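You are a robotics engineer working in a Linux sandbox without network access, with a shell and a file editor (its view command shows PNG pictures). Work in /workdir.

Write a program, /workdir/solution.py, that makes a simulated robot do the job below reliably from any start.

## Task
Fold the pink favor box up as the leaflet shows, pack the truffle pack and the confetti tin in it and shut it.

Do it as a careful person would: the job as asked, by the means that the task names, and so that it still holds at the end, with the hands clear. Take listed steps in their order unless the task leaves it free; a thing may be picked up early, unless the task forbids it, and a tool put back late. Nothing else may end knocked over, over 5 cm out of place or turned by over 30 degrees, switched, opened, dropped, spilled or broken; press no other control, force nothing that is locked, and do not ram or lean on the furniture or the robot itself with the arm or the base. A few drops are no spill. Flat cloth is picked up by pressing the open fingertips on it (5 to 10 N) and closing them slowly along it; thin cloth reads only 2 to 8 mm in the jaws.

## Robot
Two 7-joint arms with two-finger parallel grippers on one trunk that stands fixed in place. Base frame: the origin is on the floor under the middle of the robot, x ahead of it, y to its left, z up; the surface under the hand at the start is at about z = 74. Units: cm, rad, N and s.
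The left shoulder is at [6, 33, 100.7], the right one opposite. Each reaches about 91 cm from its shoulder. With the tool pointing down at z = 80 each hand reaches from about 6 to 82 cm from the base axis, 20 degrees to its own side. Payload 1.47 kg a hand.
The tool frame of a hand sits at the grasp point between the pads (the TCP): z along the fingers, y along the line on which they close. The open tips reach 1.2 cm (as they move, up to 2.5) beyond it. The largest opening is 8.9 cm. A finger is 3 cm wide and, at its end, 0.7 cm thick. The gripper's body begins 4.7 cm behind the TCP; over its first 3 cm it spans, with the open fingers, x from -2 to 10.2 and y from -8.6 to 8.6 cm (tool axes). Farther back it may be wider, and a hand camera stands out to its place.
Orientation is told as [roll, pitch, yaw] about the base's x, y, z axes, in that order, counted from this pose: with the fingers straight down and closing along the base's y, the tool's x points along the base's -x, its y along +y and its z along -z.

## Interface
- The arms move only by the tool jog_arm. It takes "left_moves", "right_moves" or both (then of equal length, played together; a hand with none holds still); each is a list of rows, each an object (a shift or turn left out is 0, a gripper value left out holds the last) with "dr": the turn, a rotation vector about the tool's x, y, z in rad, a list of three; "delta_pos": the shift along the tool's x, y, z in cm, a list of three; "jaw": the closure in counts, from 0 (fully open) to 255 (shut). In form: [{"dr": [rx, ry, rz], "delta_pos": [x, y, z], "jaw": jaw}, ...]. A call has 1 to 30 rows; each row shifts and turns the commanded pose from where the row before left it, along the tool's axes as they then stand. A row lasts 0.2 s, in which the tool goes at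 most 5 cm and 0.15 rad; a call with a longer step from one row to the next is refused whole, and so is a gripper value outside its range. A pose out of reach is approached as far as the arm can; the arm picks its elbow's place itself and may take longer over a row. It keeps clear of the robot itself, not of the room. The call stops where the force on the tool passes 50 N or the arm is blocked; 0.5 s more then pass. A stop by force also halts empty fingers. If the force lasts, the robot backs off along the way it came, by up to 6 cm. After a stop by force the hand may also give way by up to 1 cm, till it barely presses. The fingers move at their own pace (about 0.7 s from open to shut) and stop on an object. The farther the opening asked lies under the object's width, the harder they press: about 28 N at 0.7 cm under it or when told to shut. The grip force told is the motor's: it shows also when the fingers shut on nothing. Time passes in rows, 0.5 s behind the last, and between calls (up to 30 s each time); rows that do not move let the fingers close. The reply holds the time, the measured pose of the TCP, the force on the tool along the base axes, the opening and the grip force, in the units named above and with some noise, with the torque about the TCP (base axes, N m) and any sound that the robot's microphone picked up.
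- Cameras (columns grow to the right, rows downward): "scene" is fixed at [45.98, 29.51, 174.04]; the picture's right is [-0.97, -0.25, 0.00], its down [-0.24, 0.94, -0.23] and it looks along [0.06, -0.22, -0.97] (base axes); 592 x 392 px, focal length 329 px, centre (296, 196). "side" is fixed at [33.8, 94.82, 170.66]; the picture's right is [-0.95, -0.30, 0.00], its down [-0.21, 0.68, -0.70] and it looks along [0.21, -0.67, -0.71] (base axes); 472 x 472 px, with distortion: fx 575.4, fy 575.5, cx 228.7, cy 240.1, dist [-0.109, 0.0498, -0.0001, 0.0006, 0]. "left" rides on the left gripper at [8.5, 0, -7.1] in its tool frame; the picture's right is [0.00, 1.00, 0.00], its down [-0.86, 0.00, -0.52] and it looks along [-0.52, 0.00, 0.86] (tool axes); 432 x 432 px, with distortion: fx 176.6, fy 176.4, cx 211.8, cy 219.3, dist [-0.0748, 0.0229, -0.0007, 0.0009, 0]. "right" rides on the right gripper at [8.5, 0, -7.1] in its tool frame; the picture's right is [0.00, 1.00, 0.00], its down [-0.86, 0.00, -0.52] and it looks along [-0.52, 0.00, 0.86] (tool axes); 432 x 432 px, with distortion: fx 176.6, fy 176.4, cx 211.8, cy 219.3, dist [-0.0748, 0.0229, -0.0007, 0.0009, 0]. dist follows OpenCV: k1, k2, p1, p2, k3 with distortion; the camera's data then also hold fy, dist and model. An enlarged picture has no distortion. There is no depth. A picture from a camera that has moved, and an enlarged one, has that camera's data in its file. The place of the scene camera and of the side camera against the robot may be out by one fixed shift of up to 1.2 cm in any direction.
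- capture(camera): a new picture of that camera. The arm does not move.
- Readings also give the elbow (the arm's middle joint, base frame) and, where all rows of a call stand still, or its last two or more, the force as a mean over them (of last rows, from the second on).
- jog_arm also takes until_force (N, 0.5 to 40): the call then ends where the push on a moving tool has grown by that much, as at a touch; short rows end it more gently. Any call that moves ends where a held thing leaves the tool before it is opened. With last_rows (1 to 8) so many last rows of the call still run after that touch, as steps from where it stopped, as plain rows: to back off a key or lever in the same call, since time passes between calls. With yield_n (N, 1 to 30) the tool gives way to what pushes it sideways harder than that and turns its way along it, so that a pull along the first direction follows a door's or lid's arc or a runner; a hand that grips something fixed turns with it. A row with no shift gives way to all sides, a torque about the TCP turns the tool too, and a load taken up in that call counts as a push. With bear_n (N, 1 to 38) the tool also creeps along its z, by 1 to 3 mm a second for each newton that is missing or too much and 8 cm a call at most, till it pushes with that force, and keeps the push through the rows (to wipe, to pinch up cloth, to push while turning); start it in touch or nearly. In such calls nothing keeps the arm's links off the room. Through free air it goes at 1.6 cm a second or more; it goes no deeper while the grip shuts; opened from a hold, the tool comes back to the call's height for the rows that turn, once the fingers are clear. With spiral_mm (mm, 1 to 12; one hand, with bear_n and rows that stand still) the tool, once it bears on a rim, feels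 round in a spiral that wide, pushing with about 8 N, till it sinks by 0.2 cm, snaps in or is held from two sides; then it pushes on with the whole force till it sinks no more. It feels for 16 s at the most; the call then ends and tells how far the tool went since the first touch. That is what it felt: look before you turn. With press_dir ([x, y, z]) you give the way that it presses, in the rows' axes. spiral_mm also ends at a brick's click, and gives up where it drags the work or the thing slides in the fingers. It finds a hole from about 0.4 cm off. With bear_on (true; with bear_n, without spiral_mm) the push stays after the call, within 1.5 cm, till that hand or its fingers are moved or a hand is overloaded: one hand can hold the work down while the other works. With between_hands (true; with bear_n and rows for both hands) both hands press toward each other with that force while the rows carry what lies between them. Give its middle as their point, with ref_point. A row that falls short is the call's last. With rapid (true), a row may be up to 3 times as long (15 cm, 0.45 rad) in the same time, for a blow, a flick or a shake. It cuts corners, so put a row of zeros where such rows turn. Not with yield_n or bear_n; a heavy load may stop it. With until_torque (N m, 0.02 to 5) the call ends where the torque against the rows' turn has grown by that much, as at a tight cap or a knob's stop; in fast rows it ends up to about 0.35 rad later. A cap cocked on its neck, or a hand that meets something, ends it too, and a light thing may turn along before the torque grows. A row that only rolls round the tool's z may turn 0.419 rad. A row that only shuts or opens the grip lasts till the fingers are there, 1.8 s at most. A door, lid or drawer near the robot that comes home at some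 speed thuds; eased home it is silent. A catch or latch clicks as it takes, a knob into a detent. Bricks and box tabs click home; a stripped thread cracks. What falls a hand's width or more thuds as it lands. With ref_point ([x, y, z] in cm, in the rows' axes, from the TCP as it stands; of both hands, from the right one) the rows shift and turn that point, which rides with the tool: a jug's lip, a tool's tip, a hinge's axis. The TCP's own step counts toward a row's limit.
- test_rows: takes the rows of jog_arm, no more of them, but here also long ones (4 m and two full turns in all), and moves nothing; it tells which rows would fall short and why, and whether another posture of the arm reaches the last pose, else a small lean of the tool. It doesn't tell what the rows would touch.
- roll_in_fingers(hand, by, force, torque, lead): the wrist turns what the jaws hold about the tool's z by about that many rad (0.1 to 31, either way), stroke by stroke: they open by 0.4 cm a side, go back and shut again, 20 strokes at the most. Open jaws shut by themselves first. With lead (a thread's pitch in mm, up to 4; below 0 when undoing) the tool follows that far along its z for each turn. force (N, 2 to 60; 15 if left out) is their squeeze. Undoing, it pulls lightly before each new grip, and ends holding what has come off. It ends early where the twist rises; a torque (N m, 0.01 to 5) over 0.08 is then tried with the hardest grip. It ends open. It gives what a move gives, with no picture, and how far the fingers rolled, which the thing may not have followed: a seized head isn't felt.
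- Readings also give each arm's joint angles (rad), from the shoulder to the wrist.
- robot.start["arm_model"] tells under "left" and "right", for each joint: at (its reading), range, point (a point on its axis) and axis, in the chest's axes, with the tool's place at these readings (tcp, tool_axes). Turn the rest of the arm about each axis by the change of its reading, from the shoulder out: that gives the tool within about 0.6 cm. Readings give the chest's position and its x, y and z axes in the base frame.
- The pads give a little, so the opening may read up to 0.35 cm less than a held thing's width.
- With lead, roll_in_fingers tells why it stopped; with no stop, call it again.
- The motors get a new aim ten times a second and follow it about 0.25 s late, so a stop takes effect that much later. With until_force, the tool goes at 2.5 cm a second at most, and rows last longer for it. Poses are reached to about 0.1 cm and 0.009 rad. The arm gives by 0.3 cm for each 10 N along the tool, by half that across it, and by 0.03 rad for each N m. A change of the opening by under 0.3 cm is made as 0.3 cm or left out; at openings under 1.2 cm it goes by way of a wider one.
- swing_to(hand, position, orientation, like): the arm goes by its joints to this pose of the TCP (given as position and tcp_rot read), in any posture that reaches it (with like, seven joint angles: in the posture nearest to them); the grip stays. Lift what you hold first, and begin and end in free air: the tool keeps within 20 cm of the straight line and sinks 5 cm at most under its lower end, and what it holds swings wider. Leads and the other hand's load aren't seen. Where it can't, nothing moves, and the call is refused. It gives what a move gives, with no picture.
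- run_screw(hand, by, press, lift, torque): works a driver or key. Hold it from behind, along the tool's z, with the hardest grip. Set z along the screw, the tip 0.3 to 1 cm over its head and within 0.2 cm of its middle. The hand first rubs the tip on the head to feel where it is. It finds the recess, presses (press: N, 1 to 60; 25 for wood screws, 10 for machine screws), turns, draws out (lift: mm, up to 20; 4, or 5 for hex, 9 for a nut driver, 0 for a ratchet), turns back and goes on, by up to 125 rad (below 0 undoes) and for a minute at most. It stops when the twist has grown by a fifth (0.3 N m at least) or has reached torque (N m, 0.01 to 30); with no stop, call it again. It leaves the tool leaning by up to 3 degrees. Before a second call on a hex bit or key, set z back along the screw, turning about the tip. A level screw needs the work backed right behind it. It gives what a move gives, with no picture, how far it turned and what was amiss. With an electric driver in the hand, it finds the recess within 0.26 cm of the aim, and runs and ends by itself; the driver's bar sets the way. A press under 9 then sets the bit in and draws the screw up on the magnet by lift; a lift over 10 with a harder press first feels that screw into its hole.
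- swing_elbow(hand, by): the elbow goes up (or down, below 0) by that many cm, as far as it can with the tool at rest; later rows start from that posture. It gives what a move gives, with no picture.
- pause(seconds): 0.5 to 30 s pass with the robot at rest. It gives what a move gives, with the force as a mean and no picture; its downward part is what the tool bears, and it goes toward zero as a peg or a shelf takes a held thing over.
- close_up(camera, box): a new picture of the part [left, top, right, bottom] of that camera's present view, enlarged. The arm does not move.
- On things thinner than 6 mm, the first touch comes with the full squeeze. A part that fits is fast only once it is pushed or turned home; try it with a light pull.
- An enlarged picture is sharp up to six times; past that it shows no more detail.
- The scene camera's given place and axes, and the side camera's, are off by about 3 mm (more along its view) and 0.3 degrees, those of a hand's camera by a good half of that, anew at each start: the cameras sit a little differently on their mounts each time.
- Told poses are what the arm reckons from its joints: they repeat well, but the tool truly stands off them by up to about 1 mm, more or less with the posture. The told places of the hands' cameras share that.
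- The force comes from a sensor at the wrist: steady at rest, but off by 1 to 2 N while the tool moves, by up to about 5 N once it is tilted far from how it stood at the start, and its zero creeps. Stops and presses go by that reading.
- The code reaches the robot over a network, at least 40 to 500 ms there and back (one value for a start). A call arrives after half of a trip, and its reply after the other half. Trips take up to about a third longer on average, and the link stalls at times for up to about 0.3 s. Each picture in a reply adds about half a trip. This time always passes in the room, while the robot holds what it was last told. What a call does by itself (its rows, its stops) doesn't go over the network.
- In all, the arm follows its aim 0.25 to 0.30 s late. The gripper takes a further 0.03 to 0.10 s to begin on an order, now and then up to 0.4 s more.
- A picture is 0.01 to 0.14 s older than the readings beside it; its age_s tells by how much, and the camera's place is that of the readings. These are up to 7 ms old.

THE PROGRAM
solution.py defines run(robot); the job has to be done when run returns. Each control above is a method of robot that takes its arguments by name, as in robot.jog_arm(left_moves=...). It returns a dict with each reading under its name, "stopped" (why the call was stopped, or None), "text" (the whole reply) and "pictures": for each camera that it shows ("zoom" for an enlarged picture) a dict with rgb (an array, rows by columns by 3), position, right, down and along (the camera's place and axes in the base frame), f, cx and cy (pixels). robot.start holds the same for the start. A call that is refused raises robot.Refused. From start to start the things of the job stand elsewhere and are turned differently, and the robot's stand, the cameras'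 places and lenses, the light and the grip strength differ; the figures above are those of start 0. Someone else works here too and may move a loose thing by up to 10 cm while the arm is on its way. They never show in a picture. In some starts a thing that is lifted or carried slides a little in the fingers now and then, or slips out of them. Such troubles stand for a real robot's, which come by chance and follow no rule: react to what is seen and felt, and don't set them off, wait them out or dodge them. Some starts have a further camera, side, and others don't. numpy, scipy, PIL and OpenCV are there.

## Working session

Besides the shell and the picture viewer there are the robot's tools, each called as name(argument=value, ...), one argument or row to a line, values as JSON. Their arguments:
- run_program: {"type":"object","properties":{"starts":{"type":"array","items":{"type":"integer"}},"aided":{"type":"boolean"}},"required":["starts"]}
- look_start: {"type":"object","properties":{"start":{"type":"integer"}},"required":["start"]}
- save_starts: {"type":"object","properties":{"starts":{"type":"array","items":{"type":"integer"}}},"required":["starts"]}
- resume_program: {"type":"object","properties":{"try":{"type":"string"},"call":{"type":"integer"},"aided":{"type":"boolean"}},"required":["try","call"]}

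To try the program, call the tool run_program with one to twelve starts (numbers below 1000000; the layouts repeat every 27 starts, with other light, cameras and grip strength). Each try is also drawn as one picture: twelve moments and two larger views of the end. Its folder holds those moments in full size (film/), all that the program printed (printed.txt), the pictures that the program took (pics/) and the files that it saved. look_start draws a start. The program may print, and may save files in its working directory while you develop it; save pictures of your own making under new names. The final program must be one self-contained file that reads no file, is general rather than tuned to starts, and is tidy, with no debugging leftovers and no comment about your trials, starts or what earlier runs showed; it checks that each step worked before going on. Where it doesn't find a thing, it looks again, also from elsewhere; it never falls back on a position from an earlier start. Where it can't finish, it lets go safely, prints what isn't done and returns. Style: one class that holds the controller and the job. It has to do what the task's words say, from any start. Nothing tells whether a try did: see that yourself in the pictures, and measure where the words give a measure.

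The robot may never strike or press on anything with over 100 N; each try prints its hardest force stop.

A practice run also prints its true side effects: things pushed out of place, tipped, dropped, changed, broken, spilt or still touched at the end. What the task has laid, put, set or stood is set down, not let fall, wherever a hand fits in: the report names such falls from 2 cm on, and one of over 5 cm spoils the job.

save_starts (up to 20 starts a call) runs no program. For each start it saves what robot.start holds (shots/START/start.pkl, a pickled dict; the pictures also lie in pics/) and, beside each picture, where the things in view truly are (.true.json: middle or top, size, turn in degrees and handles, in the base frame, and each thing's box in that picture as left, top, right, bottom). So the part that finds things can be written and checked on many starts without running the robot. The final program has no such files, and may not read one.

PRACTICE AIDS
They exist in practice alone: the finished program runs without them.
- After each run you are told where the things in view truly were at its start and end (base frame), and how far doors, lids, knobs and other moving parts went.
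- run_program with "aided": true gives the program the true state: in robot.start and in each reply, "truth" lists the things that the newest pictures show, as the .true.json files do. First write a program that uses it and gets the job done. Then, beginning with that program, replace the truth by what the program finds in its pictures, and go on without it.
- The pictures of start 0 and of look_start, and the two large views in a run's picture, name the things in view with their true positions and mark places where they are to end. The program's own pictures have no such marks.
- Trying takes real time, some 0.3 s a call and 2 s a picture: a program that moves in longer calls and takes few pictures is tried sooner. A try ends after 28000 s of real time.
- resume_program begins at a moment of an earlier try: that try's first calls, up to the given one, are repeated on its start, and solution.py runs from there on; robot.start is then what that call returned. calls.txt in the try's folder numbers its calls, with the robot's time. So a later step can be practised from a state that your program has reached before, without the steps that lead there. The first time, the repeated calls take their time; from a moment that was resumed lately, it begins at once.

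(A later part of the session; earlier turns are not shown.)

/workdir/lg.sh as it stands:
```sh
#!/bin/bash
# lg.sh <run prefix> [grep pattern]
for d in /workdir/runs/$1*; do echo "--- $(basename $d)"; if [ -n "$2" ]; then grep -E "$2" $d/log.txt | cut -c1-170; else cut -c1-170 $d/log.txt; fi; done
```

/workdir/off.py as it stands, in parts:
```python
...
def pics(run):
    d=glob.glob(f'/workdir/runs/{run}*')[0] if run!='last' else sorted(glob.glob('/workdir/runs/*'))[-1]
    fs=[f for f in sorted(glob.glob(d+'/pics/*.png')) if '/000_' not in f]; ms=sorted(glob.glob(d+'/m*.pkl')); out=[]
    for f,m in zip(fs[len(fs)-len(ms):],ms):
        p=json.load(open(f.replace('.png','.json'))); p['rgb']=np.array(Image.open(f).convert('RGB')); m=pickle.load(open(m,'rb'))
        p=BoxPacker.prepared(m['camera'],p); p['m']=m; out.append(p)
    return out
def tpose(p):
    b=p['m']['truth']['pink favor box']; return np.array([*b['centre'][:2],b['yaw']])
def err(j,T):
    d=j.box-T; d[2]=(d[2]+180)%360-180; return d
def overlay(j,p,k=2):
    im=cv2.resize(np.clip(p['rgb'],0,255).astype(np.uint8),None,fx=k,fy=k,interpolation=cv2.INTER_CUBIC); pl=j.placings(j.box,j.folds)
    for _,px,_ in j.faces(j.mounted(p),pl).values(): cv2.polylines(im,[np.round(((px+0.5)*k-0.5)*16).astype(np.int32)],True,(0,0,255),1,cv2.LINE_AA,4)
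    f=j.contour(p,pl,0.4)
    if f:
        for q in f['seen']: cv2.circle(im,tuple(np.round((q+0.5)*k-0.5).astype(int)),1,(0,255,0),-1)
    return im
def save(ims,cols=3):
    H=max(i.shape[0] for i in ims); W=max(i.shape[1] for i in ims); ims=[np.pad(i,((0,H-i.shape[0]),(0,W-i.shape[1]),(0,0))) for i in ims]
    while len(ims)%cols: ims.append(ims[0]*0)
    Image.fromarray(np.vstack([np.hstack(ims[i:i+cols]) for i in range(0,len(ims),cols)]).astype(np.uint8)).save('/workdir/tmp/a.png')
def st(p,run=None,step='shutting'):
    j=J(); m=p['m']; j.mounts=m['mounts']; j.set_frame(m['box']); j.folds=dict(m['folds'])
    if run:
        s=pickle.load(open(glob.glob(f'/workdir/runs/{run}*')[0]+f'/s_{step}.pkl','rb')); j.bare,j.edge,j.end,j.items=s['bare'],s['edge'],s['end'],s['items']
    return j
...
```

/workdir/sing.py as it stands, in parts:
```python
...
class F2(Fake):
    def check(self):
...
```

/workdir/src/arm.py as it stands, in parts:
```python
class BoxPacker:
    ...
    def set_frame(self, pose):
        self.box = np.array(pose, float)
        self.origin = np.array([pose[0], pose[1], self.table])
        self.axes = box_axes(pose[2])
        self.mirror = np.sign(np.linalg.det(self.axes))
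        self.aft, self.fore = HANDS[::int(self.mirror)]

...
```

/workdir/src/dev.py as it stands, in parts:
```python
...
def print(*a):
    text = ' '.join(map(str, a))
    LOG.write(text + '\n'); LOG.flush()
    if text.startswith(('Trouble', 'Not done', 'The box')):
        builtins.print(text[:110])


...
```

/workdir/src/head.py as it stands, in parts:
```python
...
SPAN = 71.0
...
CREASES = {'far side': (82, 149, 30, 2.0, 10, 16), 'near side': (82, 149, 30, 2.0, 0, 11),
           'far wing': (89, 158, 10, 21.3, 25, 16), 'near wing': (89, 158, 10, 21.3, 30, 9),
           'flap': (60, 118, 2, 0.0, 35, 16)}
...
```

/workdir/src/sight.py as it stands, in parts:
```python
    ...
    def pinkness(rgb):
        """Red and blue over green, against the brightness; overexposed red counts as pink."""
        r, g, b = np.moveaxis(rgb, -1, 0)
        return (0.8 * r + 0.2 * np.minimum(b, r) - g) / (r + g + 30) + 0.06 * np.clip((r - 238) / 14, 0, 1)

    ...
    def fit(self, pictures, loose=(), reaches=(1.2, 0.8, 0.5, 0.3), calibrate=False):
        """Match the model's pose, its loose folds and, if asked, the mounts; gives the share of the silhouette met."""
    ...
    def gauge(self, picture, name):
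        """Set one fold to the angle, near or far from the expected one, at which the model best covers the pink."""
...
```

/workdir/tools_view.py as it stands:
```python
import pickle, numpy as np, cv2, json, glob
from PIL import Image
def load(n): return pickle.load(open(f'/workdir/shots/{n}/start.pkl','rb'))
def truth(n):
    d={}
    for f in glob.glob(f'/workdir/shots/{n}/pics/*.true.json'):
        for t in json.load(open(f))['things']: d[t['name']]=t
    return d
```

run_program(
  starts=[17,13,3,5,7,10],
  aided=true,
)

```text
start 17: the program ran to its end; ended at 1286 s after 655 calls; force stops 0; side effects: none; picture: runs/063_start17/film.png
truly, at the start (base frame, cm): pink favor box middle [64.0, -14.9, 74.1], turned -3.0 degrees; truffle pack middle [62.8, -39.7, 74.9], turned 158.0 degrees; pink favor box inside top [64.0, -14.8, 74.3], turned -3.0 degrees; confetti tin middle [61.2, 20.1, 74.9], turned 177.0 degrees; pink favor box left lid wing middle [54.7, 4.4, 74.1], turned to 0.0 degrees (shut 90.0, open 0.0); pink favor box left front ear middle [51.9, -23.5, 74.1], turned to -0.0 degrees (shut 90.0, open 0.0); pink favor box left back ear middle [53.0, -5.1, 74.1], turned to 0.0 degrees (shut 90.0, open 0.0); pink favor box lid flap middle [65.5, 12.1, 74.1], turned to -0.0 degrees (shut 90.0, open 0.0); pink favor box lid middle [65.0, 3.6, 74.1], turned to -0.0 degrees (shut 90.0, open 0.0); pink favor box left side middle [52.5, -14.3, 74.1], turned to -0.0 degrees (shut 90.0, open 0.0); pink favor box back wall middle [64.5, -5.4, 74.1], turned to -0.0 degrees (shut 90.0, open 0.0); pink favor box wall top middle [63.2, -27.6, 74.1], turned to -0.0 degrees (shut 90.0, open 0.0); pink favor box inner wall middle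 [63.1, -30.8, 74.1], turned to -0.0 degrees (shut 90.0, open 0.0); pink favor box front wall middle [63.4, -24.5, 74.1], turned to -0.0 degrees (shut 90.0, open 0.0); pink favor box right lid wing middle [75.3, 3.3, 74.1], turned to 0.0 degrees (shut 90.0, open 0.0); coupe glass middle [64.1, -51.6, 78.4], turned -90.0 degrees
truly, at the end (base frame, cm): pink favor box middle [56.7, -2.7, 74.1], turned 3.0 degrees; truffle pack middle [56.5, 0.6, 75.2], turned -178.0 degrees; pink favor box inside top [56.7, -2.5, 74.3], turned 3.0 degrees; confetti tin middle [57.1, -5.1, 75.2], turned 90.0 degrees; coupe glass middle [56.0, -68.3, 78.4], turned -90.0 degrees
truly, parts that move: pink favor box left lid wing turns from 90 (shut) to 0 (open) degrees: 0 at the start, -0.9 to 156.5 on the way, 92.8 at the end; pink favor box left front ear turns from 90 (shut) to 0 (open) degrees: -0 at the start, -27.4 to 144 on the way, 89.6 at the end; pink favor box left back ear turns from 90 (shut) to 0 (open) degrees: 0 at the start, -27.4 to 163.1 on the way, 90.6 at the end; pink favor box lid flap turns from 90 (shut) to 0 (open) degrees: -0 at the start, -0 to 117.9 on the way, 87.8 at the end; pink favor box lid turns from 90 (shut) to 0 (open) degrees: -0 at the start, -3 to 92 on the way, 92 at the end; pink favor box left side turns from 90 (shut) to 0 (open) degrees: -0 at the start, -1.5 to 146.1 on the way, 91.3 at the end; pink favor box back wall turns from 90 (shut) to 0 (open) degrees: -0 at the start, -0.1 to 90.5 on the way, 87.8 at the end; pink favor box wall top turns from 90 (shut) to 0 (open) degrees: -0 at the start, -0.1 to 96.9 on the way, 81.1 at the end
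Trouble: an ear does not stay in
Trouble: the place for the truffle pack is blocked
Trouble: the confetti tin is not in the box
The box is folded, packed and shut.

start 13: the program ran to its end; ended at 1026 s after 573 calls; force stops 0; side effects: none; picture: runs/063_start13/film.png
truly, at the start (base frame, cm): pink favor box middle [57.5, -6.1, 74.1], turned 10.0 degrees; truffle pack middle [61.3, -30.5, 74.9], turned -75.0 degrees; pink favor box inside top [57.4, -5.9, 74.3], turned 10.0 degrees; confetti tin middle [71.0, 24.3, 74.9], turned -118.0 degrees; pink favor box left front ear middle [47.6, -17.1, 74.1], turned to -0.0 degrees (shut 90.0, open 0.0); pink favor box left side middle [46.1, -8.0, 74.1], turned to -0.0 degrees (shut 90.0, open 0.0); pink favor box wall top middle [59.6, -18.6, 74.1], turned to -0.0 degrees (shut 90.0, open 0.0); pink favor box front wall middle [59.0, -15.5, 74.1], turned to -0.0 degrees (shut 90.0, open 0.0); pink favor box inner wall middle [60.1, -21.7, 74.1], turned to -0.0 degrees (shut 90.0, open 0.0); pink favor box left back ear middle [44.6, 1.2, 74.1], turned to 0.0 degrees (shut 90.0, open 0.0); coupe glass middle [59.1, -41.6, 78.4], turned -90.0 degrees; pink favor box back wall middle [55.9, 3.3, 74.1], turned to -0.0 degrees (shut 90.0, open 0.0); pink favor box right front ear middle [70.3, -13.3, 74.1], turned to -0.0 degrees (shut 90.0, open 0.0); coupe glass middle [56.5, -51.5, 78.4], turned -90.0 degrees; pink favor box left lid wing middle [44.2, 10.8, 74.1], turned to 0.0 degrees (shut 90.0, open 0.0); pink favor box right side middle [68.8, -4.2, 74.1], turned to -0.0 degrees (shut 90.0, open 0.0)
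truly, at the end (base frame, cm): pink favor box middle [53.3, 0.5, 74.1], turned 0.0 degrees; truffle pack middle [53.1, 3.7, 75.2], turned 0.0 degrees; pink favor box inside top [53.3, 0.6, 74.3], turned 0.0 degrees; confetti tin middle [53.2, -1.7, 75.2], turned 154.0 degrees; coupe glass middle [51.0, -58.3, 78.4], turned -90.0 degrees; coupe glass middle [56.5, -51.5, 78.4], turned -90.0 degrees; coupe glass middle [59.1, -41.6, 78.4], turned -90.0 degrees
truly, parts that move: pink favor box left front ear turns from 90 (shut) to 0 (open) degrees: -0 at the start, -27.9 to 144 on the way, 89.6 at the end; pink favor box left side turns from 90 (shut) to 0 (open) degrees: -0 at the start, -0.1 to 147 on the way, 89.2 at the end; pink favor box wall top turns from 90 (shut) to 0 (open) degrees: -0 at the start, -0.1 to 96.9 on the way, 80 at the end; pink favor box front wall turns from 90 (shut) to 0 (open) degrees: -0 at the start, -0 to 91 on the way, 89.6 at the end; pink favor box inner wall turns from 90 (shut) to 0 (open) degrees: -0 at the start, -1 to 108.7 on the way, 99.1 at the end; pink favor box left back ear turns from 90 (shut) to 0 (open) degrees: 0 at the start, -27.9 to 143.7 on the way, 89.8 at the end; pink favor box back wall turns from 90 (shut) to 0 (open) degrees: -0 at the start, -0.1 to 90.4 on the way, 87.8 at the end; pink favor box right front ear turns from 90 (shut) to 0 (open) degrees: -0 at the start, -26.1 to 143.3 on the way, 89.6 at the end
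The box is folded, packed and shut.

start 3: the program ran to its end; ended at 766 s after 395 calls; force stops 0; side effects: none; picture: runs/063_start3/film.png
truly, at the start (base frame, cm): pink favor box middle [59.1, -5.1, 74.1], turned -8.0 degrees; truffle pack middle [59.4, -32.6, 74.9], turned 9.0 degrees; pink favor box inside top [59.2, -5.0, 74.3], turned -8.0 degrees; confetti tin middle [74.6, 31.2, 74.9], turned -76.0 degrees; pink favor box lid flap middle [62.9, 21.7, 74.1], turned to -0.0 degrees (shut 90.0, open 0.0); pink favor box lid middle [61.7, 13.2, 74.1], turned to -0.0 degrees (shut 90.0, open 0.0); pink favor box left lid wing middle [51.5, 14.9, 74.1], turned to 0.0 degrees (shut 90.0, open 0.0); pink favor box right lid wing middle [71.9, 12.1, 74.1], turned to 0.0 degrees (shut 90.0, open 0.0); pink favor box inner wall middle [56.9, -20.8, 74.1], turned to -0.0 degrees (shut 90.0, open 0.0); pink favor box wall top middle [57.4, -17.7, 74.1], turned to -0.0 degrees (shut 90.0, open 0.0); pink favor box back wall middle [60.5, 4.3, 74.1], turned to -0.0 degrees (shut 90.0, open 0.0); pink favor box left front ear middle [46.5, -12.7, 74.1], turned to -0.0 degrees (shut 90.0, open 0.0); coupe glass middle [59.1, -41.6, 78.4], turned -90.0 degrees; pink favor box front wall middle [57.8, -14.6, 74.1], turned to -0.0 degrees (shut 90.0, open 0.0); pink favor box left back ear middle [49.0, 5.6, 74.1], turned to 0.0 degrees (shut 90.0, open 0.0); pink favor box right back ear middle [71.8, 2.4, 74.1], turned to 0.0 degrees (shut 90.0, open 0.0)
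truly, at the end (base frame, cm): pink favor box middle [52.9, 0.6, 74.1], turned 0.0 degrees; truffle pack middle [59.4, -32.6, 74.9], turned 9.0 degrees; pink favor box inside top [52.9, 0.7, 74.3], turned 0.0 degrees; confetti tin middle [74.6, 31.2, 74.9], turned -76.0 degrees; pink favor box lid middle [52.9, 19.0, 75.6], turned to 1.0 degrees (shut 90.0, open 0.0); pink favor box right back ear middle [58.7, 7.3, 77.1], turned to 81.6 degrees (shut 90.0, open 0.0); pink favor box left back ear middle [47.1, 7.2, 77.1], turned to 83.3 degrees (shut 90.0, open 0.0); pink favor box back wall middle [52.9, 10.1, 74.5], turned to 6.7 degrees (shut 90.0, open 0.0); pink favor box lid flap middle [53.0, 27.4, 76.8], turned to 0.7 degrees (shut 90.0, open 0.0); pink favor box left lid wing middle [42.6, 19.3, 75.7], turned to 0.1 degrees (shut 90.0, open 0.0); pink favor box right lid wing middle [63.3, 19.2, 75.7], turned to 0.2 degrees (shut 90.0, open 0.0); pink favor box left side middle [44.2, 0.6, 77.0], turned to 88.9 degrees (shut 90.0, open 0.0); pink favor box right side middle [61.6, 0.5, 77.0], turned to 88.8 degrees (shut 90.0, open 0.0); pink favor box wall top middle [52.8, -5.8, 79.9], turned to 80.3 degrees (shut 90.0, open 0.0); pink favor box inner wall middle [52.8, -5.4, 77.2], turned to 98.8 degrees (shut 90.0, open 0.0); pink favor box front wall middle [52.8, -6.1, 77.0], turned to 89.6 degrees (shut 90.0, open 0.0)
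truly, parts that move: pink favor box lid flap turns from 90 (shut) to 0 (open) degrees: -0 at the start, -0 to 3.6 on the way, 0.7 at the end; pink favor box lid turns from 90 (shut) to 0 (open) degrees: -0 at the start, -0.3 to 14.6 on the way, 1 at the end; pink favor box left lid wing turns from 90 (shut) to 0 (open) degrees: 0 at the start, 0 to 0.1 on the way, 0.1 at the end; pink favor box right lid wing turns from 90 (shut) to 0 (open) degrees: 0 at the start, 0 to 0.2 on the way, 0.2 at the end; pink favor box inner wall turns from 90 (shut) to 0 (open) degrees: -0 at the start, -1.1 to 108.9 on the way, 98.8 at the end; pink favor box wall top turns from 90 (shut) to 0 (open) degrees: -0 at the start, -0.1 to 96.9 on the way, 80.3 at the end; pink favor box back wall turns from 90 (shut) to 0 (open) degrees: -0 at the start, -0.1 to 81.8 on the way, 6.7 at the end; pink favor box left front ear turns from 90 (shut) to 0 (open) degrees: -0 at the start, -27.9 to 143.4 on the way, 89.6 at the end
Trouble: the box does not look as it should
Trouble: the box does not look as it should
Trouble: it found no way there; nothing moved
Trouble: the box does not look as it should
Not done: the back wall, wings and flap; packing the truffle pack; packing the confetti tin; shutting

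start 5: the program ran to its end; ended at 116 s after 54 calls; force stops 0; side effects: none; picture: runs/063_start5/film.png
truly, at the start (base frame, cm): pink favor box middle [60.8, 7.9, 74.1], turned 15.0 degrees; truffle pack middle [47.8, -25.4, 74.9], turned -167.0 degrees; pink favor box inside top [60.7, 8.0, 74.3], turned 15.0 degrees; confetti tin middle [79.6, 30.7, 74.9], turned -95.0 degrees; pink favor box left front ear middle [52.0, -4.0, 74.1], turned to -0.0 degrees (shut 90.0, open 0.0); pink favor box left side middle [49.6, 4.9, 74.1], turned to 0.0 degrees (shut 90.0, open 0.0); coupe glass middle [54.0, -36.7, 78.4], turned -90.0 degrees; pink favor box inner wall middle [64.8, -7.5, 74.2], turned to -0.0 degrees (shut 90.0, open 0.0); pink favor box wall top middle [64.0, -4.4, 74.2], turned to -0.0 degrees (shut 90.0, open 0.0); pink favor box front wall middle [63.2, -1.3, 74.1], turned to 0.0 degrees (shut 90.0, open 0.0); pink favor box left back ear middle [47.3, 13.9, 74.1], turned to 0.0 degrees (shut 90.0, open 0.0); coupe glass middle [69.3, -36.2, 78.4], turned -90.0 degrees; coupe glass middle [51.5, -46.5, 78.4], turned -90.0 degrees; coupe glass middle [61.9, -43.1, 78.4], turned -90.0 degrees; pink favor box back wall middle [58.3, 17.1, 74.1], turned to 0.0 degrees (shut 90.0, open 0.0); pink favor box right front ear middle [74.3, 1.9, 74.1], turned to -0.0 degrees (shut 90.0, open 0.0)
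truly, at the end (base frame, cm): pink favor box middle [60.8, 7.9, 74.1], turned 15.0 degrees; truffle pack middle [47.8, -25.4, 74.9], turned -167.0 degrees; pink favor box inside top [60.7, 8.0, 74.3], turned 15.0 degrees; confetti tin middle [79.6, 30.7, 74.9], turned -95.0 degrees; pink favor box left side middle [49.6, 4.9, 74.1], turned to 0.0 degrees (shut 90.0, open 0.0); pink favor box left back ear middle [47.3, 13.9, 74.1], turned to 0.0 degrees (shut 90.0, open 0.0); pink favor box back wall middle [58.3, 17.1, 74.1], turned to 0.0 degrees (shut 90.0, open 0.0); pink favor box left front ear middle [52.0, -4.0, 74.1], turned to -0.0 degrees (shut 90.0, open 0.0); pink favor box left lid wing middle [46.0, 23.4, 74.1], turned to 0.0 degrees (shut 90.0, open 0.0); pink favor box front wall middle [63.2, -1.3, 74.1], turned to 0.0 degrees (shut 90.0, open 0.0); pink favor box lid middle [56.0, 25.8, 74.1], turned to 0.0 degrees (shut 90.0, open 0.0); pink favor box wall top middle [64.0, -4.4, 74.2], turned to -0.0 degrees (shut 90.0, open 0.0); pink favor box right side middle [71.9, 10.8, 74.1], turned to 0.0 degrees (shut 90.0, open 0.0); pink favor box inner wall middle [64.8, -7.5, 74.2], turned to -0.0 degrees (shut 90.0, open 0.0); pink favor box right back ear middle [69.5, 19.8, 74.1], turned to 0.0 degrees (shut 90.0, open 0.0); coupe glass middle [46.0, -53.3, 78.4], turned -90.0 degrees
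truly, parts that move: pink favor box left front ear turns from 90 (shut) to 0 (open) degrees: -0 at the start, -0 to -0 on the way, -0 at the end; pink favor box left side turns from 90 (shut) to 0 (open) degrees: 0 at the start, 0 to 0 on the way, 0 at the end; pink favor box inner wall turns from 90 (shut) to 0 (open) degrees: -0 at the start, -0 to -0 on the way, -0 at the end; pink favor box wall top turns from 90 (shut) to 0 (open) degrees: -0 at the start, -0 to -0 on the way, -0 at the end; pink favor box front wall turns from 90 (shut) to 0 (open) degrees: 0 at the start, 0 to 0 on the way, 0 at the end; pink favor box left back ear turns from 90 (shut) to 0 (open) degrees: 0 at the start, 0 to 0 on the way, 0 at the end; pink favor box back wall turns from 90 (shut) to 0 (open) degrees: 0 at the start, 0 to 0 on the way, 0 at the end; pink favor box right front ear turns from 90 (shut) to 0 (open) degrees: -0 at the start, -0 to -0 on the way, -0 at the end
Trouble: the box does not look as it should
Trouble: the box does not look as it should
Trouble: the box does not look as it should
Trouble: the box does not look as it should
Not done: laying the blank out; the sides; the ears; the front wall; its tabs; the back wall, wings and flap;

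start 7: the program ran to its end; ended at 802 s after 387 calls; force stops 0; side effects: none; picture: runs/063_start7/film.png
truly, at the start (base frame, cm): pink favor box middle [52.1, -7.3, 74.1], turned 10.0 degrees; truffle pack middle [76.3, -34.2, 74.9], turned 9.0 degrees; pink favor box inside top [52.0, -7.1, 74.3], turned 10.0 degrees; confetti tin middle [59.7, 28.1, 74.9], turned -141.0 degrees; pink favor box lid flap middle [47.5, 19.4, 74.1], turned to -0.0 degrees (shut 90.0, open 0.0); pink favor box lid middle [48.9, 11.0, 74.1], turned to -0.0 degrees (shut 90.0, open 0.0); pink favor box left lid wing middle [38.7, 9.5, 74.1], turned to 0.0 degrees (shut 90.0, open 0.0); coupe glass middle [46.0, -63.3, 78.4], turned -90.0 degrees; pink favor box back wall middle [50.5, 2.1, 74.1], turned to -0.0 degrees (shut 90.0, open 0.0); pink favor box right lid wing middle [59.0, 13.0, 74.1], turned to 0.0 degrees (shut 90.0, open 0.0); pink favor box left back ear middle [39.2, -0.1, 74.1], turned to 0.0 degrees (shut 90.0, open 0.0); coupe glass middle [51.5, -56.5, 78.4], turned -90.0 degrees; pink favor box right back ear middle [61.8, 3.8, 74.1], turned to 0.0 degrees (shut 90.0, open 0.0); pink favor box left side middle [40.7, -9.2, 74.1], turned to -0.0 degrees (shut 90.0, open 0.0); coupe glass middle [54.1, -46.7, 78.4], turned -90.0 degrees; pink favor box right side middle [63.4, -5.3, 74.1], turned to -0.0 degrees (shut 90.0, open 0.0)
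truly, at the end (base frame, cm): pink favor box middle [55.8, 0.5, 74.1], turned -2.0 degrees; truffle pack middle [76.3, -34.2, 74.9], turned 9.0 degrees; pink favor box inside top [55.8, 0.7, 74.3], turned -2.0 degrees; confetti tin middle [71.1, 30.0, 74.9], turned -141.0 degrees; pink favor box lid middle [56.4, 18.8, 76.3], turned to -0.0 degrees (shut 90.0, open 0.0); pink favor box left back ear middle [50.2, 7.4, 77.1], turned to 82.5 degrees (shut 90.0, open 0.0); pink favor box back wall middle [56.1, 10.0, 74.7], turned to 10.2 degrees (shut 90.0, open 0.0); pink favor box right back ear middle [61.8, 7.0, 77.1], turned to 82.1 degrees (shut 90.0, open 0.0); pink favor box lid flap middle [56.7, 27.2, 77.8], turned to 0.7 degrees (shut 90.0, open 0.0); pink favor box left lid wing middle [46.2, 19.5, 76.3], turned to 0.1 degrees (shut 90.0, open 0.0); pink favor box right lid wing middle [66.8, 18.7, 76.3], turned to 0.1 degrees (shut 90.0, open 0.0); pink favor box left side middle [47.1, 0.8, 77.0], turned to 88.8 degrees (shut 90.0, open 0.0); pink favor box right side middle [64.5, 0.2, 77.0], turned to 88.8 degrees (shut 90.0, open 0.0); pink favor box wall top middle [55.6, -5.9, 79.9], turned to 80.4 degrees (shut 90.0, open 0.0); pink favor box inner wall middle [55.6, -5.5, 77.2], turned to 98.8 degrees (shut 90.0, open 0.0); pink favor box front wall middle [55.6, -6.2, 77.0], turned to 89.6 degrees (shut 90.0, open 0.0)
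truly, parts that move: pink favor box lid flap turns from 90 (shut) to 0 (open) degrees: -0 at the start, -0 to 3.2 on the way, 0.7 at the end; pink favor box lid turns from 90 (shut) to 0 (open) degrees: -0 at the start, -3 to 10.7 on the way, -0 at the end; pink favor box left lid wing turns from 90 (shut) to 0 (open) degrees: 0 at the start, 0 to 0.1 on the way, 0.1 at the end; pink favor box back wall turns from 90 (shut) to 0 (open) degrees: -0 at the start, -0.2 to 85.1 on the way, 10.2 at the end; pink favor box right lid wing turns from 90 (shut) to 0 (open) degrees: 0 at the start, 0 to 0.1 on the way, 0.1 at the end; pink favor box left back ear turns from 90 (shut) to 0 (open) degrees: 0 at the start, -69.8 to 145.5 on the way, 82.5 at the end; pink favor box right back ear turns from 90 (shut) to 0 (open) degrees: 0 at the start, -26.4 to 145.2 on the way, 82.1 at the end; pink favor box left side turns from 90 (shut) to 0 (open) degrees: -0 at the start, -0 to 158.6 on the way, 88.8 at the end
Trouble: the box does not look as it should
Trouble: it found no way there; nothing moved
Trouble: it found no way there; nothing moved
Trouble: it found no way there; nothing moved
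Not done: the back wall, wings and flap; packing the truffle pack; packing the confetti tin; shutting

start 10: the program ran to its end; ended at 1004 s after 523 calls; force stops 0; side effects: none; picture: runs/063_start10/film.png
truly, at the start (base frame, cm): pink favor box middle [60.8, -2.4, 74.1], turned -4.0 degrees; truffle pack middle [57.4, -31.9, 74.9], turned 21.0 degrees; pink favor box inside top [60.8, -2.3, 74.3], turned -4.0 degrees; confetti tin middle [56.8, 33.0, 74.9], turned 157.0 degrees; pink favor box left front ear middle [48.6, -10.9, 74.1], turned to -0.0 degrees (shut 90.0, open 0.0); pink favor box left lid wing middle [51.8, 17.1, 74.1], turned to 0.0 degrees (shut 90.0, open 0.0); pink favor box left back ear middle [49.9, 7.6, 74.1], turned to 0.0 degrees (shut 90.0, open 0.0); pink favor box inner wall middle [59.7, -18.3, 74.1], turned to -0.0 degrees (shut 90.0, open 0.0); pink favor box wall top middle [59.9, -15.1, 74.1], turned to -0.0 degrees (shut 90.0, open 0.0); pink favor box left side middle [49.3, -1.6, 74.1], turned to -0.0 degrees (shut 90.0, open 0.0); pink favor box front wall middle [60.1, -11.9, 74.1], turned to -0.0 degrees (shut 90.0, open 0.0); pink favor box lid middle [62.0, 16.0, 74.1], turned to -0.0 degrees (shut 90.0, open 0.0); pink favor box lid flap middle [62.6, 24.6, 74.1], turned to -0.0 degrees (shut 90.0, open 0.0); coupe glass middle [59.1, -41.6, 78.4], turned -90.0 degrees; pink favor box back wall middle [61.4, 7.1, 74.1], turned to -0.0 degrees (shut 90.0, open 0.0); pink favor box right front ear middle [71.6, -12.5, 74.1], turned to -0.0 degrees (shut 90.0, open 0.0)
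truly, at the end (base frame, cm): pink favor box middle [53.0, -0.1, 74.1], turned 1.0 degrees; truffle pack middle [57.4, -31.9, 74.9], turned 21.0 degrees; pink favor box inside top [53.0, 0.1, 74.3], turned 1.0 degrees; confetti tin middle [65.8, 34.9, 74.9], turned 157.0 degrees; coupe glass middle [59.1, -41.6, 78.4], turned -90.0 degrees; coupe glass middle [74.3, -41.2, 78.4], turned -90.0 degrees; coupe glass middle [66.9, -48.1, 78.4], turned -90.0 degrees; coupe glass middle [56.5, -51.5, 78.4], turned -90.0 degrees; pink favor box right front ear middle [58.9, -6.4, 77.1], turned to 89.6 degrees (shut 90.0, open 0.0); pink favor box wall top middle [53.1, -6.5, 79.9], turned to 81.0 degrees (shut 90.0, open 0.0); coupe glass middle [77.1, -51.1, 78.4], turned -90.0 degrees; pink favor box front wall middle [53.1, -6.8, 77.0], turned to 89.6 degrees (shut 90.0, open 0.0); pink favor box inner wall middle [53.1, -6.1, 77.1], turned to 98.2 degrees (shut 90.0, open 0.0); pink favor box left front ear middle [47.3, -6.5, 77.1], turned to 89.6 degrees (shut 90.0, open 0.0); pink favor box right side middle [61.7, 0.0, 77.0], turned to 88.8 degrees (shut 90.0, open 0.0); coupe glass middle [51.0, -58.3, 78.4], turned -90.0 degrees
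truly, parts that move: pink favor box left front ear turns from 90 (shut) to 0 (open) degrees: -0 at the start, -27.3 to 144.9 on the way, 89.6 at the end; pink favor box left lid wing turns from 90 (shut) to 0 (open) degrees: 0 at the start, -0.1 to 156.5 on the way, 93.4 at the end; pink favor box left back ear turns from 90 (shut) to 0 (open) degrees: 0 at the start, -27.2 to 145.2 on the way, 82.4 at the end; pink favor box inner wall turns from 90 (shut) to 0 (open) degrees: -0 at the start, -0 to 110.2 on the way, 98.2 at the end; pink favor box wall top turns from 90 (shut) to 0 (open) degrees: -0 at the start, -0.1 to 96.9 on the way, 81 at the end; pink favor box left side turns from 90 (shut) to 0 (open) degrees: -0 at the start, -0.2 to 145.9 on the way, 88.8 at the end; pink favor box front wall turns from 90 (shut) to 0 (open) degrees: -0 at the start, -0 to 90.9 on the way, 89.6 at the end; pink favor box lid turns from 90 (shut) to 0 (open) degrees: -0 at the start, -3 to 10.4 on the way, -0 at the end
Trouble: the truffle pack has moved
Trouble: the truffle pack has moved
Trouble: the truffle pack has moved
Trouble: the truffle pack has moved
Not done: packing the truffle pack; packing the confetti tin; shutting
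```

```bash
cd /workdir; ./lg.sh 063_start17 | sed -n '/the ears/,/front wall/p;/packing the truffle/,$p' | cut -c1-160; ./lg.sh 063_start3 | sed -n '/wings and flap/,$p' | cut -c1-130; ./lg.sh 063_start7 | sed -n '/== the sides/,$p' | cut -c1-130; ./lg.sh 063_start10 | sed -n '/packing the truffle/,$p' | cut -c1-130
```

```text
366s == the ears
387s see#22 0.74 FS=84 NS=57 FBE=-7 NBE=0:  err [ 0.07 -0.06  0.31] tilt 0
439s see#23 0.69 FS=79 NS=48 FBE=78 NBE=6: lbe=83 ls=84 rbe=82 rs=80 err [ 0.09 -0.03  0.28] tilt 0
466s see#24 0.69 FS=78 NS=48 FBE=77 NBE=6: lbe=95 ls=72 err [ 0.06 -0.03  0.31] tilt 0
Trouble: an ear does not stay in
472s == the ears
492s see#25 0.68 FS=78 NS=36 FBE=78 NBE=6:  err [ 0.05 -0.04  0.24] tilt 0
520s see#26 0.72 FS=78 NS=36 FBE=78 NBE=95: lbe=97 err [ 0.07 -0.05  0.24] tilt 0
548s see#27 0.69 FS=78 NS=36 FFE=-8 NFE=4:  err [ 0.06 -0.13  0.11] tilt 0
601s see#28 0.69 FS=80 NS=38 FFE=80 NFE=92: lfe=82 ls=85 rfe=82 rs=82 err [ 0.09 -0.15  0.08] tilt 0
606s == the front wall
1050s == packing the truffle pack
1060s see#42 0.88 B=19: bw=18 err [-0.03 -0.16  0.29] tilt 0
   take tru at [ 62.83 -39.77] true [62.8, -39.7, 74.9] cam -22 (0.0, 15)
Trouble: the place for the truffle pack is blocked
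1104s == packing the truffle pack
1114s see#46 0.91 B=18: lbe=95 ls=91 err [-0.05 -0.15  0.23] tilt 0
   take tru at [ 62.86 -39.86] true [62.8, -39.8, 74.9] cam -22 (0.0, 15)
1156s see#49 0.91 B=18: lbe=92 err [ 0.01 -0.15  0.28] tilt 0
   spot tru h 0.3 True at [0.04 3.42] 2 true [-0.08  3.46  1.2 ] -178.0 tilt 0
1156s == packing the confetti tin
1169s see#51 0.92 B=19:  err [ 0.3  -0.17  0.99] tilt 0
   take con at [76.02 24.93] true [76.0, 25.0, 74.9] cam 0 (0.0, 15)
1213s see#54 0.91 B=19:  err [ 0.34 -0.11  1.01] tilt 0
   spot con h 0.3 False at [ 0.   -2.79] 0 true [-0.06 -2.19  1.2 ] 90.0 tilt 0
Trouble: the confetti tin is not in the box
1213s == packing the confetti tin
   spot con h 0.3 True at [-0.05 -2.63] 0 true [-0.06 -2.19  1.2 ] 90.0 tilt 0
1225s see#56 0.92 B=18:  err [ 0.35 -0.15  0.96] tilt 0
   spot con h 0.3 True at [-0.07 -2.51] 0 true [-0.06 -2.15  1.2 ] 90.0 tilt 0
1225s == shutting
1228s see#57 0.91 B=19 L=-1:  err [ 0.32 -0.19  1.  ] tilt 0
1281s shut? True 0.85 B=83 L=91: bw=88 lbe=91 llw=93 ld=92 lf=88 rbe=90 err [-0.04 -0.29  0.22] tilt 0
The box is folded, packed and shut.
598s == the back wall, wings and flap
603s see#25 0.99 B=0: iw=99 wt=80 err [-0.17 -0.16 -0.26] tilt 0
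Trouble: the box does not look as it should
685s == the back wall, wings and flap
692s see#29 0.99 B=7: bw=6 ls=89 rs=89 err [-0.1  -0.14 -0.43] tilt 0
Trouble: the box does not look as it should
724s == the back wall, wings and flap
Trouble: it found no way there; nothing moved
724s == the back wall, wings and flap
732s see#33 0.96 B=7:  err [-0.1  -0.12 -0.44] tilt 0
Trouble: the box does not look as it should
Not done: the back wall, wings and flap; packing the truffle pack; packing the confetti tin; shutting
130s == the sides
138s see#14 1.00 FS=-1 NS=-1:  err [ 0.06  0.   -0.06] tilt 0
156s see#15 0.91 FS=-1 NS=-1:  err [ 0.05 -0.02  0.06] tilt 0
201s peak F [ 4.  5. 11.]: rbe=-19 rfe=-19 rs=143 err [ 0.25 -0.02 -0.94] tilt 0
240s see#17 0.92 FS=86 FFE=-12 FBE=-12: rbe=-12 rfe=-12 rs=87 err [ 0.01 -0.05  0.31] tilt 0
283s peak F [-7.  1.  6.]: lbe=-6 lfe=-6 ls=138 err [-0.79  0.35  3.31] tilt 0
322s see#19 0.91 NS=80 NFE=0 NBE=-0: lbe=-1 lfe=-1 ls=83 err [ 0.09 -0.06  0.11] tilt 0
336s peak F [1. 1. 7.]: lbe=-67 lfe=-67 ls=157 err [ 0.09 -0.06  0.11] tilt 0
374s see#21 0.87 NS=90 NFE=31 NBE=-39: lbe=-37 lfe=-37 ls=93 err [ 0.03 -0.04  0.02] tilt 0
383s == the ears
402s see#22 0.94 FS=86 NS=91 FBE=-12 NBE=-38:  err [ 0.05 -0.06 -0.17] tilt 0
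460s see#23 0.95 FS=79 NS=84 FBE=78 NBE=78: lbe=83 ls=87 rbe=82 rs=81 err [ 0.05 -0.05 -0.17] tilt 0
490s see#24 0.83 FS=79 NS=84 FFE=-13 NFE=-38:  err [ 0.06 -0.1  -0.39] tilt 0
550s see#25 0.84 FS=84 NS=90 FFE=91 NFE=83: lfe=82 rfe=82 rs=82 err [ 0.02 -0.09 -0.38] tilt 0
555s == the front wall
576s see#26 0.81 FS=84 NS=90 F=0 I=0:  err [ 0.06 -0.14 -0.28] tilt 0
618s see#27 0.80 FS=83 NS=82 F=34 I=-8: fw=34 iw=3 ls=85 rs=81 wt=10 err [ 0.09 -0.16 -0.46] tilt 0
683s == its tabs
690s see#28 0.97 : fw=90 iw=102 lfe=90 ls=91 rfe=90 rs=90 wt=77 err [-0.04 -0.09 -0.11] tilt 0
      SOUND heard: click, click
712s == the back wall, wings and flap
716s see#29 0.93 B=0: iw=99 wt=80 err [-0.12 -0.18 -0.05] tilt 0
Trouble: the box does not look as it should
801s == the back wall, wings and flap
Trouble: it found no way there; nothing moved
801s == the back wall, wings and flap
Trouble: it found no way there; nothing moved
801s == the back wall, wings and flap
Trouble: it found no way there; nothing moved
Not done: the back wall, wings and flap; packing the truffle pack; packing the confetti tin; shutting
921s == packing the truffle pack
   take tru at [ 57.35 -31.92] true [57.4, -31.9, 74.9] cam 20 (3.5, -30)
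Trouble: the truffle pack has moved
941s == packing the truffle pack
   take tru at [ 57.37 -31.94] true [57.4, -31.9, 74.9] cam 20 (3.5, -30)
Trouble: the truffle pack has moved
962s == packing the truffle pack
   take tru at [ 57.33 -31.94] true [57.4, -31.9, 74.9] cam 20 (3.5, -30)
Trouble: the truffle pack has moved
983s == packing the truffle pack
   take tru at [ 57.36 -31.92] true [57.4, -31.9, 74.9] cam 20 (3.5, -30)
Trouble: the truffle pack has moved
Not done: packing the truffle pack; packing the confetti tin; shutting
```

```bash
cd /workdir && cat > t5.py <<'EOF'
from off import *
ims=[]
def show(run,i,folds=None):
    P=pics(run); p=P[i]; j=st(p); j.set_frame(tpose(p)) if 'pink favor box' in p['m']['truth'] else None
    if folds: j.folds.update(folds)
    ims.append(overlay(j,p,1.15)); print(run,i,len(P),p['camera'],p['m']['t'])
show('063_start17',22,{'near side':88}); show('063_start3',26); show('063_start7',30); show('063_start5',1); show('063_start5',0); show('063_start10',-1)
save(ims,3)
EOF
python3 t5.py; ./lg.sh 063_start5 | head; tail -4 runs/063_start7/joints.txt | cut -c1-200;  tail -5 runs/063_start7/calls.txt; grep -B1 -A3 "^72[0-5]" runs/063_start3/joints.txt | cut -c1-200
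```

```text
063_start17 22 60 left 387.3
063_start3 26 37 left 671.9
063_start7 30 33 left 787.6
063_start5 1 20 left 17.2
063_start5 0 20 scene 8.1
063_start10 -1 48 right 1000.4
--- 063_start5
0s == laying the blank out
Trouble: the box does not look as it should
33s == laying the blank out
Trouble: the box does not look as it should
60s == laying the blank out
Trouble: the box does not look as it should
88s == laying the blank out
Trouble: the box does not look as it should
Not done: laying the blank out; the sides; the ears; the front wall; its tabs; the back wall, wings and flap; packing the truffle pack; packing the confetti tin; shutting
794.3 wait<look<locate<locate<fold_lid [[0.325,-0.237,0.061,2.374,-0.063,0.841,0.384],[0.487,0.845,0.274,1.578,0.717,0.408,-1.531],[0.2,0.6,0.6],[-3.6,-0.5,26.0]]
798.3 unhold<let_go<retreat [[0.325,-0.237,0.061,2.374,-0.061,0.841,0.384],[0.504,0.836,0.246,1.562,0.688,0.454,-1.48],[0.2,0.4,0.5],[-1.4,1.2,-0.4]]
799.4 unhold<let_go<retreat [[0.325,-0.237,0.061,2.374,-0.061,0.841,0.384],[0.506,0.824,0.243,1.566,0.684,0.463,-1.47],[0.0,0.4,0.6],[-1.3,1.2,-0.3]]
801.1 rise<unhold<let_go<retreat [[0.325,-0.237,0.061,2.374,-0.061,0.841,0.384],[0.524,0.597,0.19,1.559,0.581,0.668,-1.278],[0.2,0.4,0.7],[-1.2,1.1,-0.1]]
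380 794.3 s pause
381 794.5 s capture
382 798.3 s jog_arm
383 799.4 s jog_arm
384 801.1 s jog_arm
718.1 wait<look<locate<locate<fold_lid [[0.375,-0.337,0.051,2.463,-0.073,0.853,0.463],[0.504,0.787,0.284,1.681,0.806,0.382,-1.614],[0.1,0.0,0.8],[-2.0,-1.0,23.8]]
721.7 unhold<let_go<retreat [[0.375,-0.337,0.051,2.464,-0.073,0.853,0.463],[0.524,0.775,0.257,1.672,0.773,0.419,-1.562],[0.0,0.0,0.8],[-0.6,-0.2,-0.3]]
722.8 unhold<let_go<retreat [[0.375,-0.337,0.051,2.464,-0.073,0.853,0.463],[0.525,0.763,0.253,1.674,0.768,0.428,-1.552],[0.1,0.0,0.8],[-0.9,-0.2,0.0]]
724.2 rise<unhold<let_go<retreat [[0.375,-0.337,0.051,2.463,-0.073,0.853,0.463],[0.55,0.52,0.188,1.676,0.637,0.639,-1.33],[0.1,-0.1,0.8],[-0.7,0.3,-0.2]]
727.3 swing<travel<stand_by<fold_lid [[-0.489,-0.794,-0.236,2.524,-0.164,1.398,-1.412],[0.55,0.522,0.188,1.672,0.639,0.639,-1.33],[0.4,0.0,0.6],[-0.8,-0.1,0.2]]
730.8 swing<travel<look<locate<locate<fold_lid [[-0.489,-0.791,-0.236,2.52,-0.166,1.398,-1.412],[0.754,0.276,0.112,1.763,-0.199,0.998,0.963],[0.3,0.1,0.5],[-0.6,0.0,0.1]]
731.9 wait<look<locate<locate<fold_lid [[-0.489,-0.791,-0.236,2.52,-0.166,1.398,-1.412],[0.754,0.276,0.113,1.761,-0.199,0.998,0.963],[0.4,0.2,0.5],[-0.7,-0.1,0.1]]
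```

View /workdir/tmp/a.png

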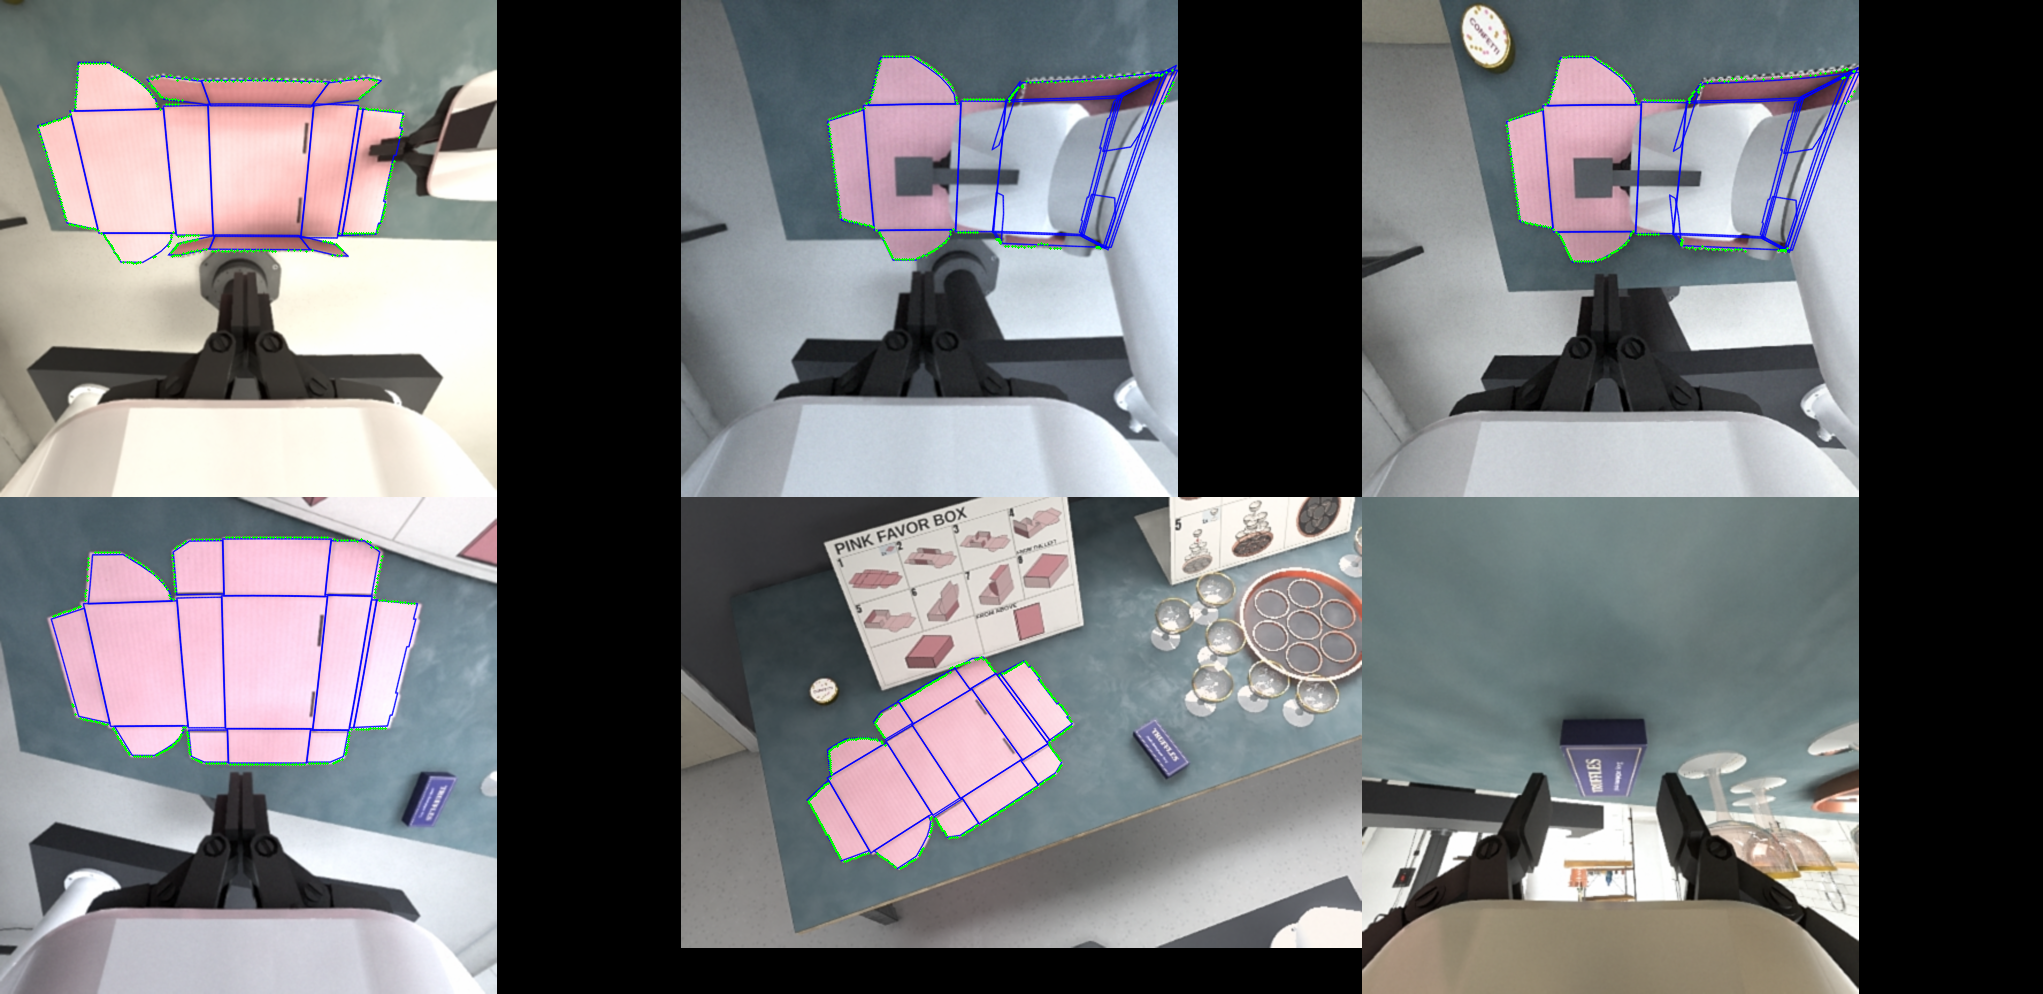

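```bash
cd /workdir
cat > t6.py <<'EOF'
from off import *
P=pics('063_start5'); p=P[1]; j=st(p); print(j.fit([p],reaches=(2,1.2,.8)),j.fit([p]),j.fit([p],calibrate=True),j.mounts['left'],err(j,tpose(p)))
P=pics('063_start17'); p=P[22]; r=p['rgb']
for y,x in ((240,330),(240,100),(300,380),(140,200),(140,330),(140,60),(215,120),(225,250)): print((y,x),r[y,x].round(),j.pinkness(r[y,x]).round(3))
p=P[54]; j=st(p,'063_start17','tin'); ims=[cv2.resize(p['rgb'][60:260,110:310].astype(np.uint8),None,fx=3,fy=3,interpolation=cv2.INTER_CUBIC)]
ims.append(cv2.resize(P[55]['rgb'][60:260,110:310].astype(np.uint8),None,fx=3,fy=3,interpolation=cv2.INTER_CUBIC))
save(ims,2)
EOF
python3 t6.py
```

```text
0.8176943699731903 0.5201072386058981 1.0 [-0.01 -0.21  0.5  -0.08  0.15  0.06] [-0.11 -0.18 -0.19]
(240, 330) [255. 255. 245.] 0.057
(240, 100) [227. 219. 200.] 0.007
(300, 380) [254. 254. 254.] 0.06
(140, 200) [253. 228. 224.] 0.099
(140, 330) [120.  86.  84.] 0.114
(140, 60) [255. 210. 206.] 0.13
(215, 120) [254. 230. 227.] 0.096
(225, 250) [255. 255. 246.] 0.056
```

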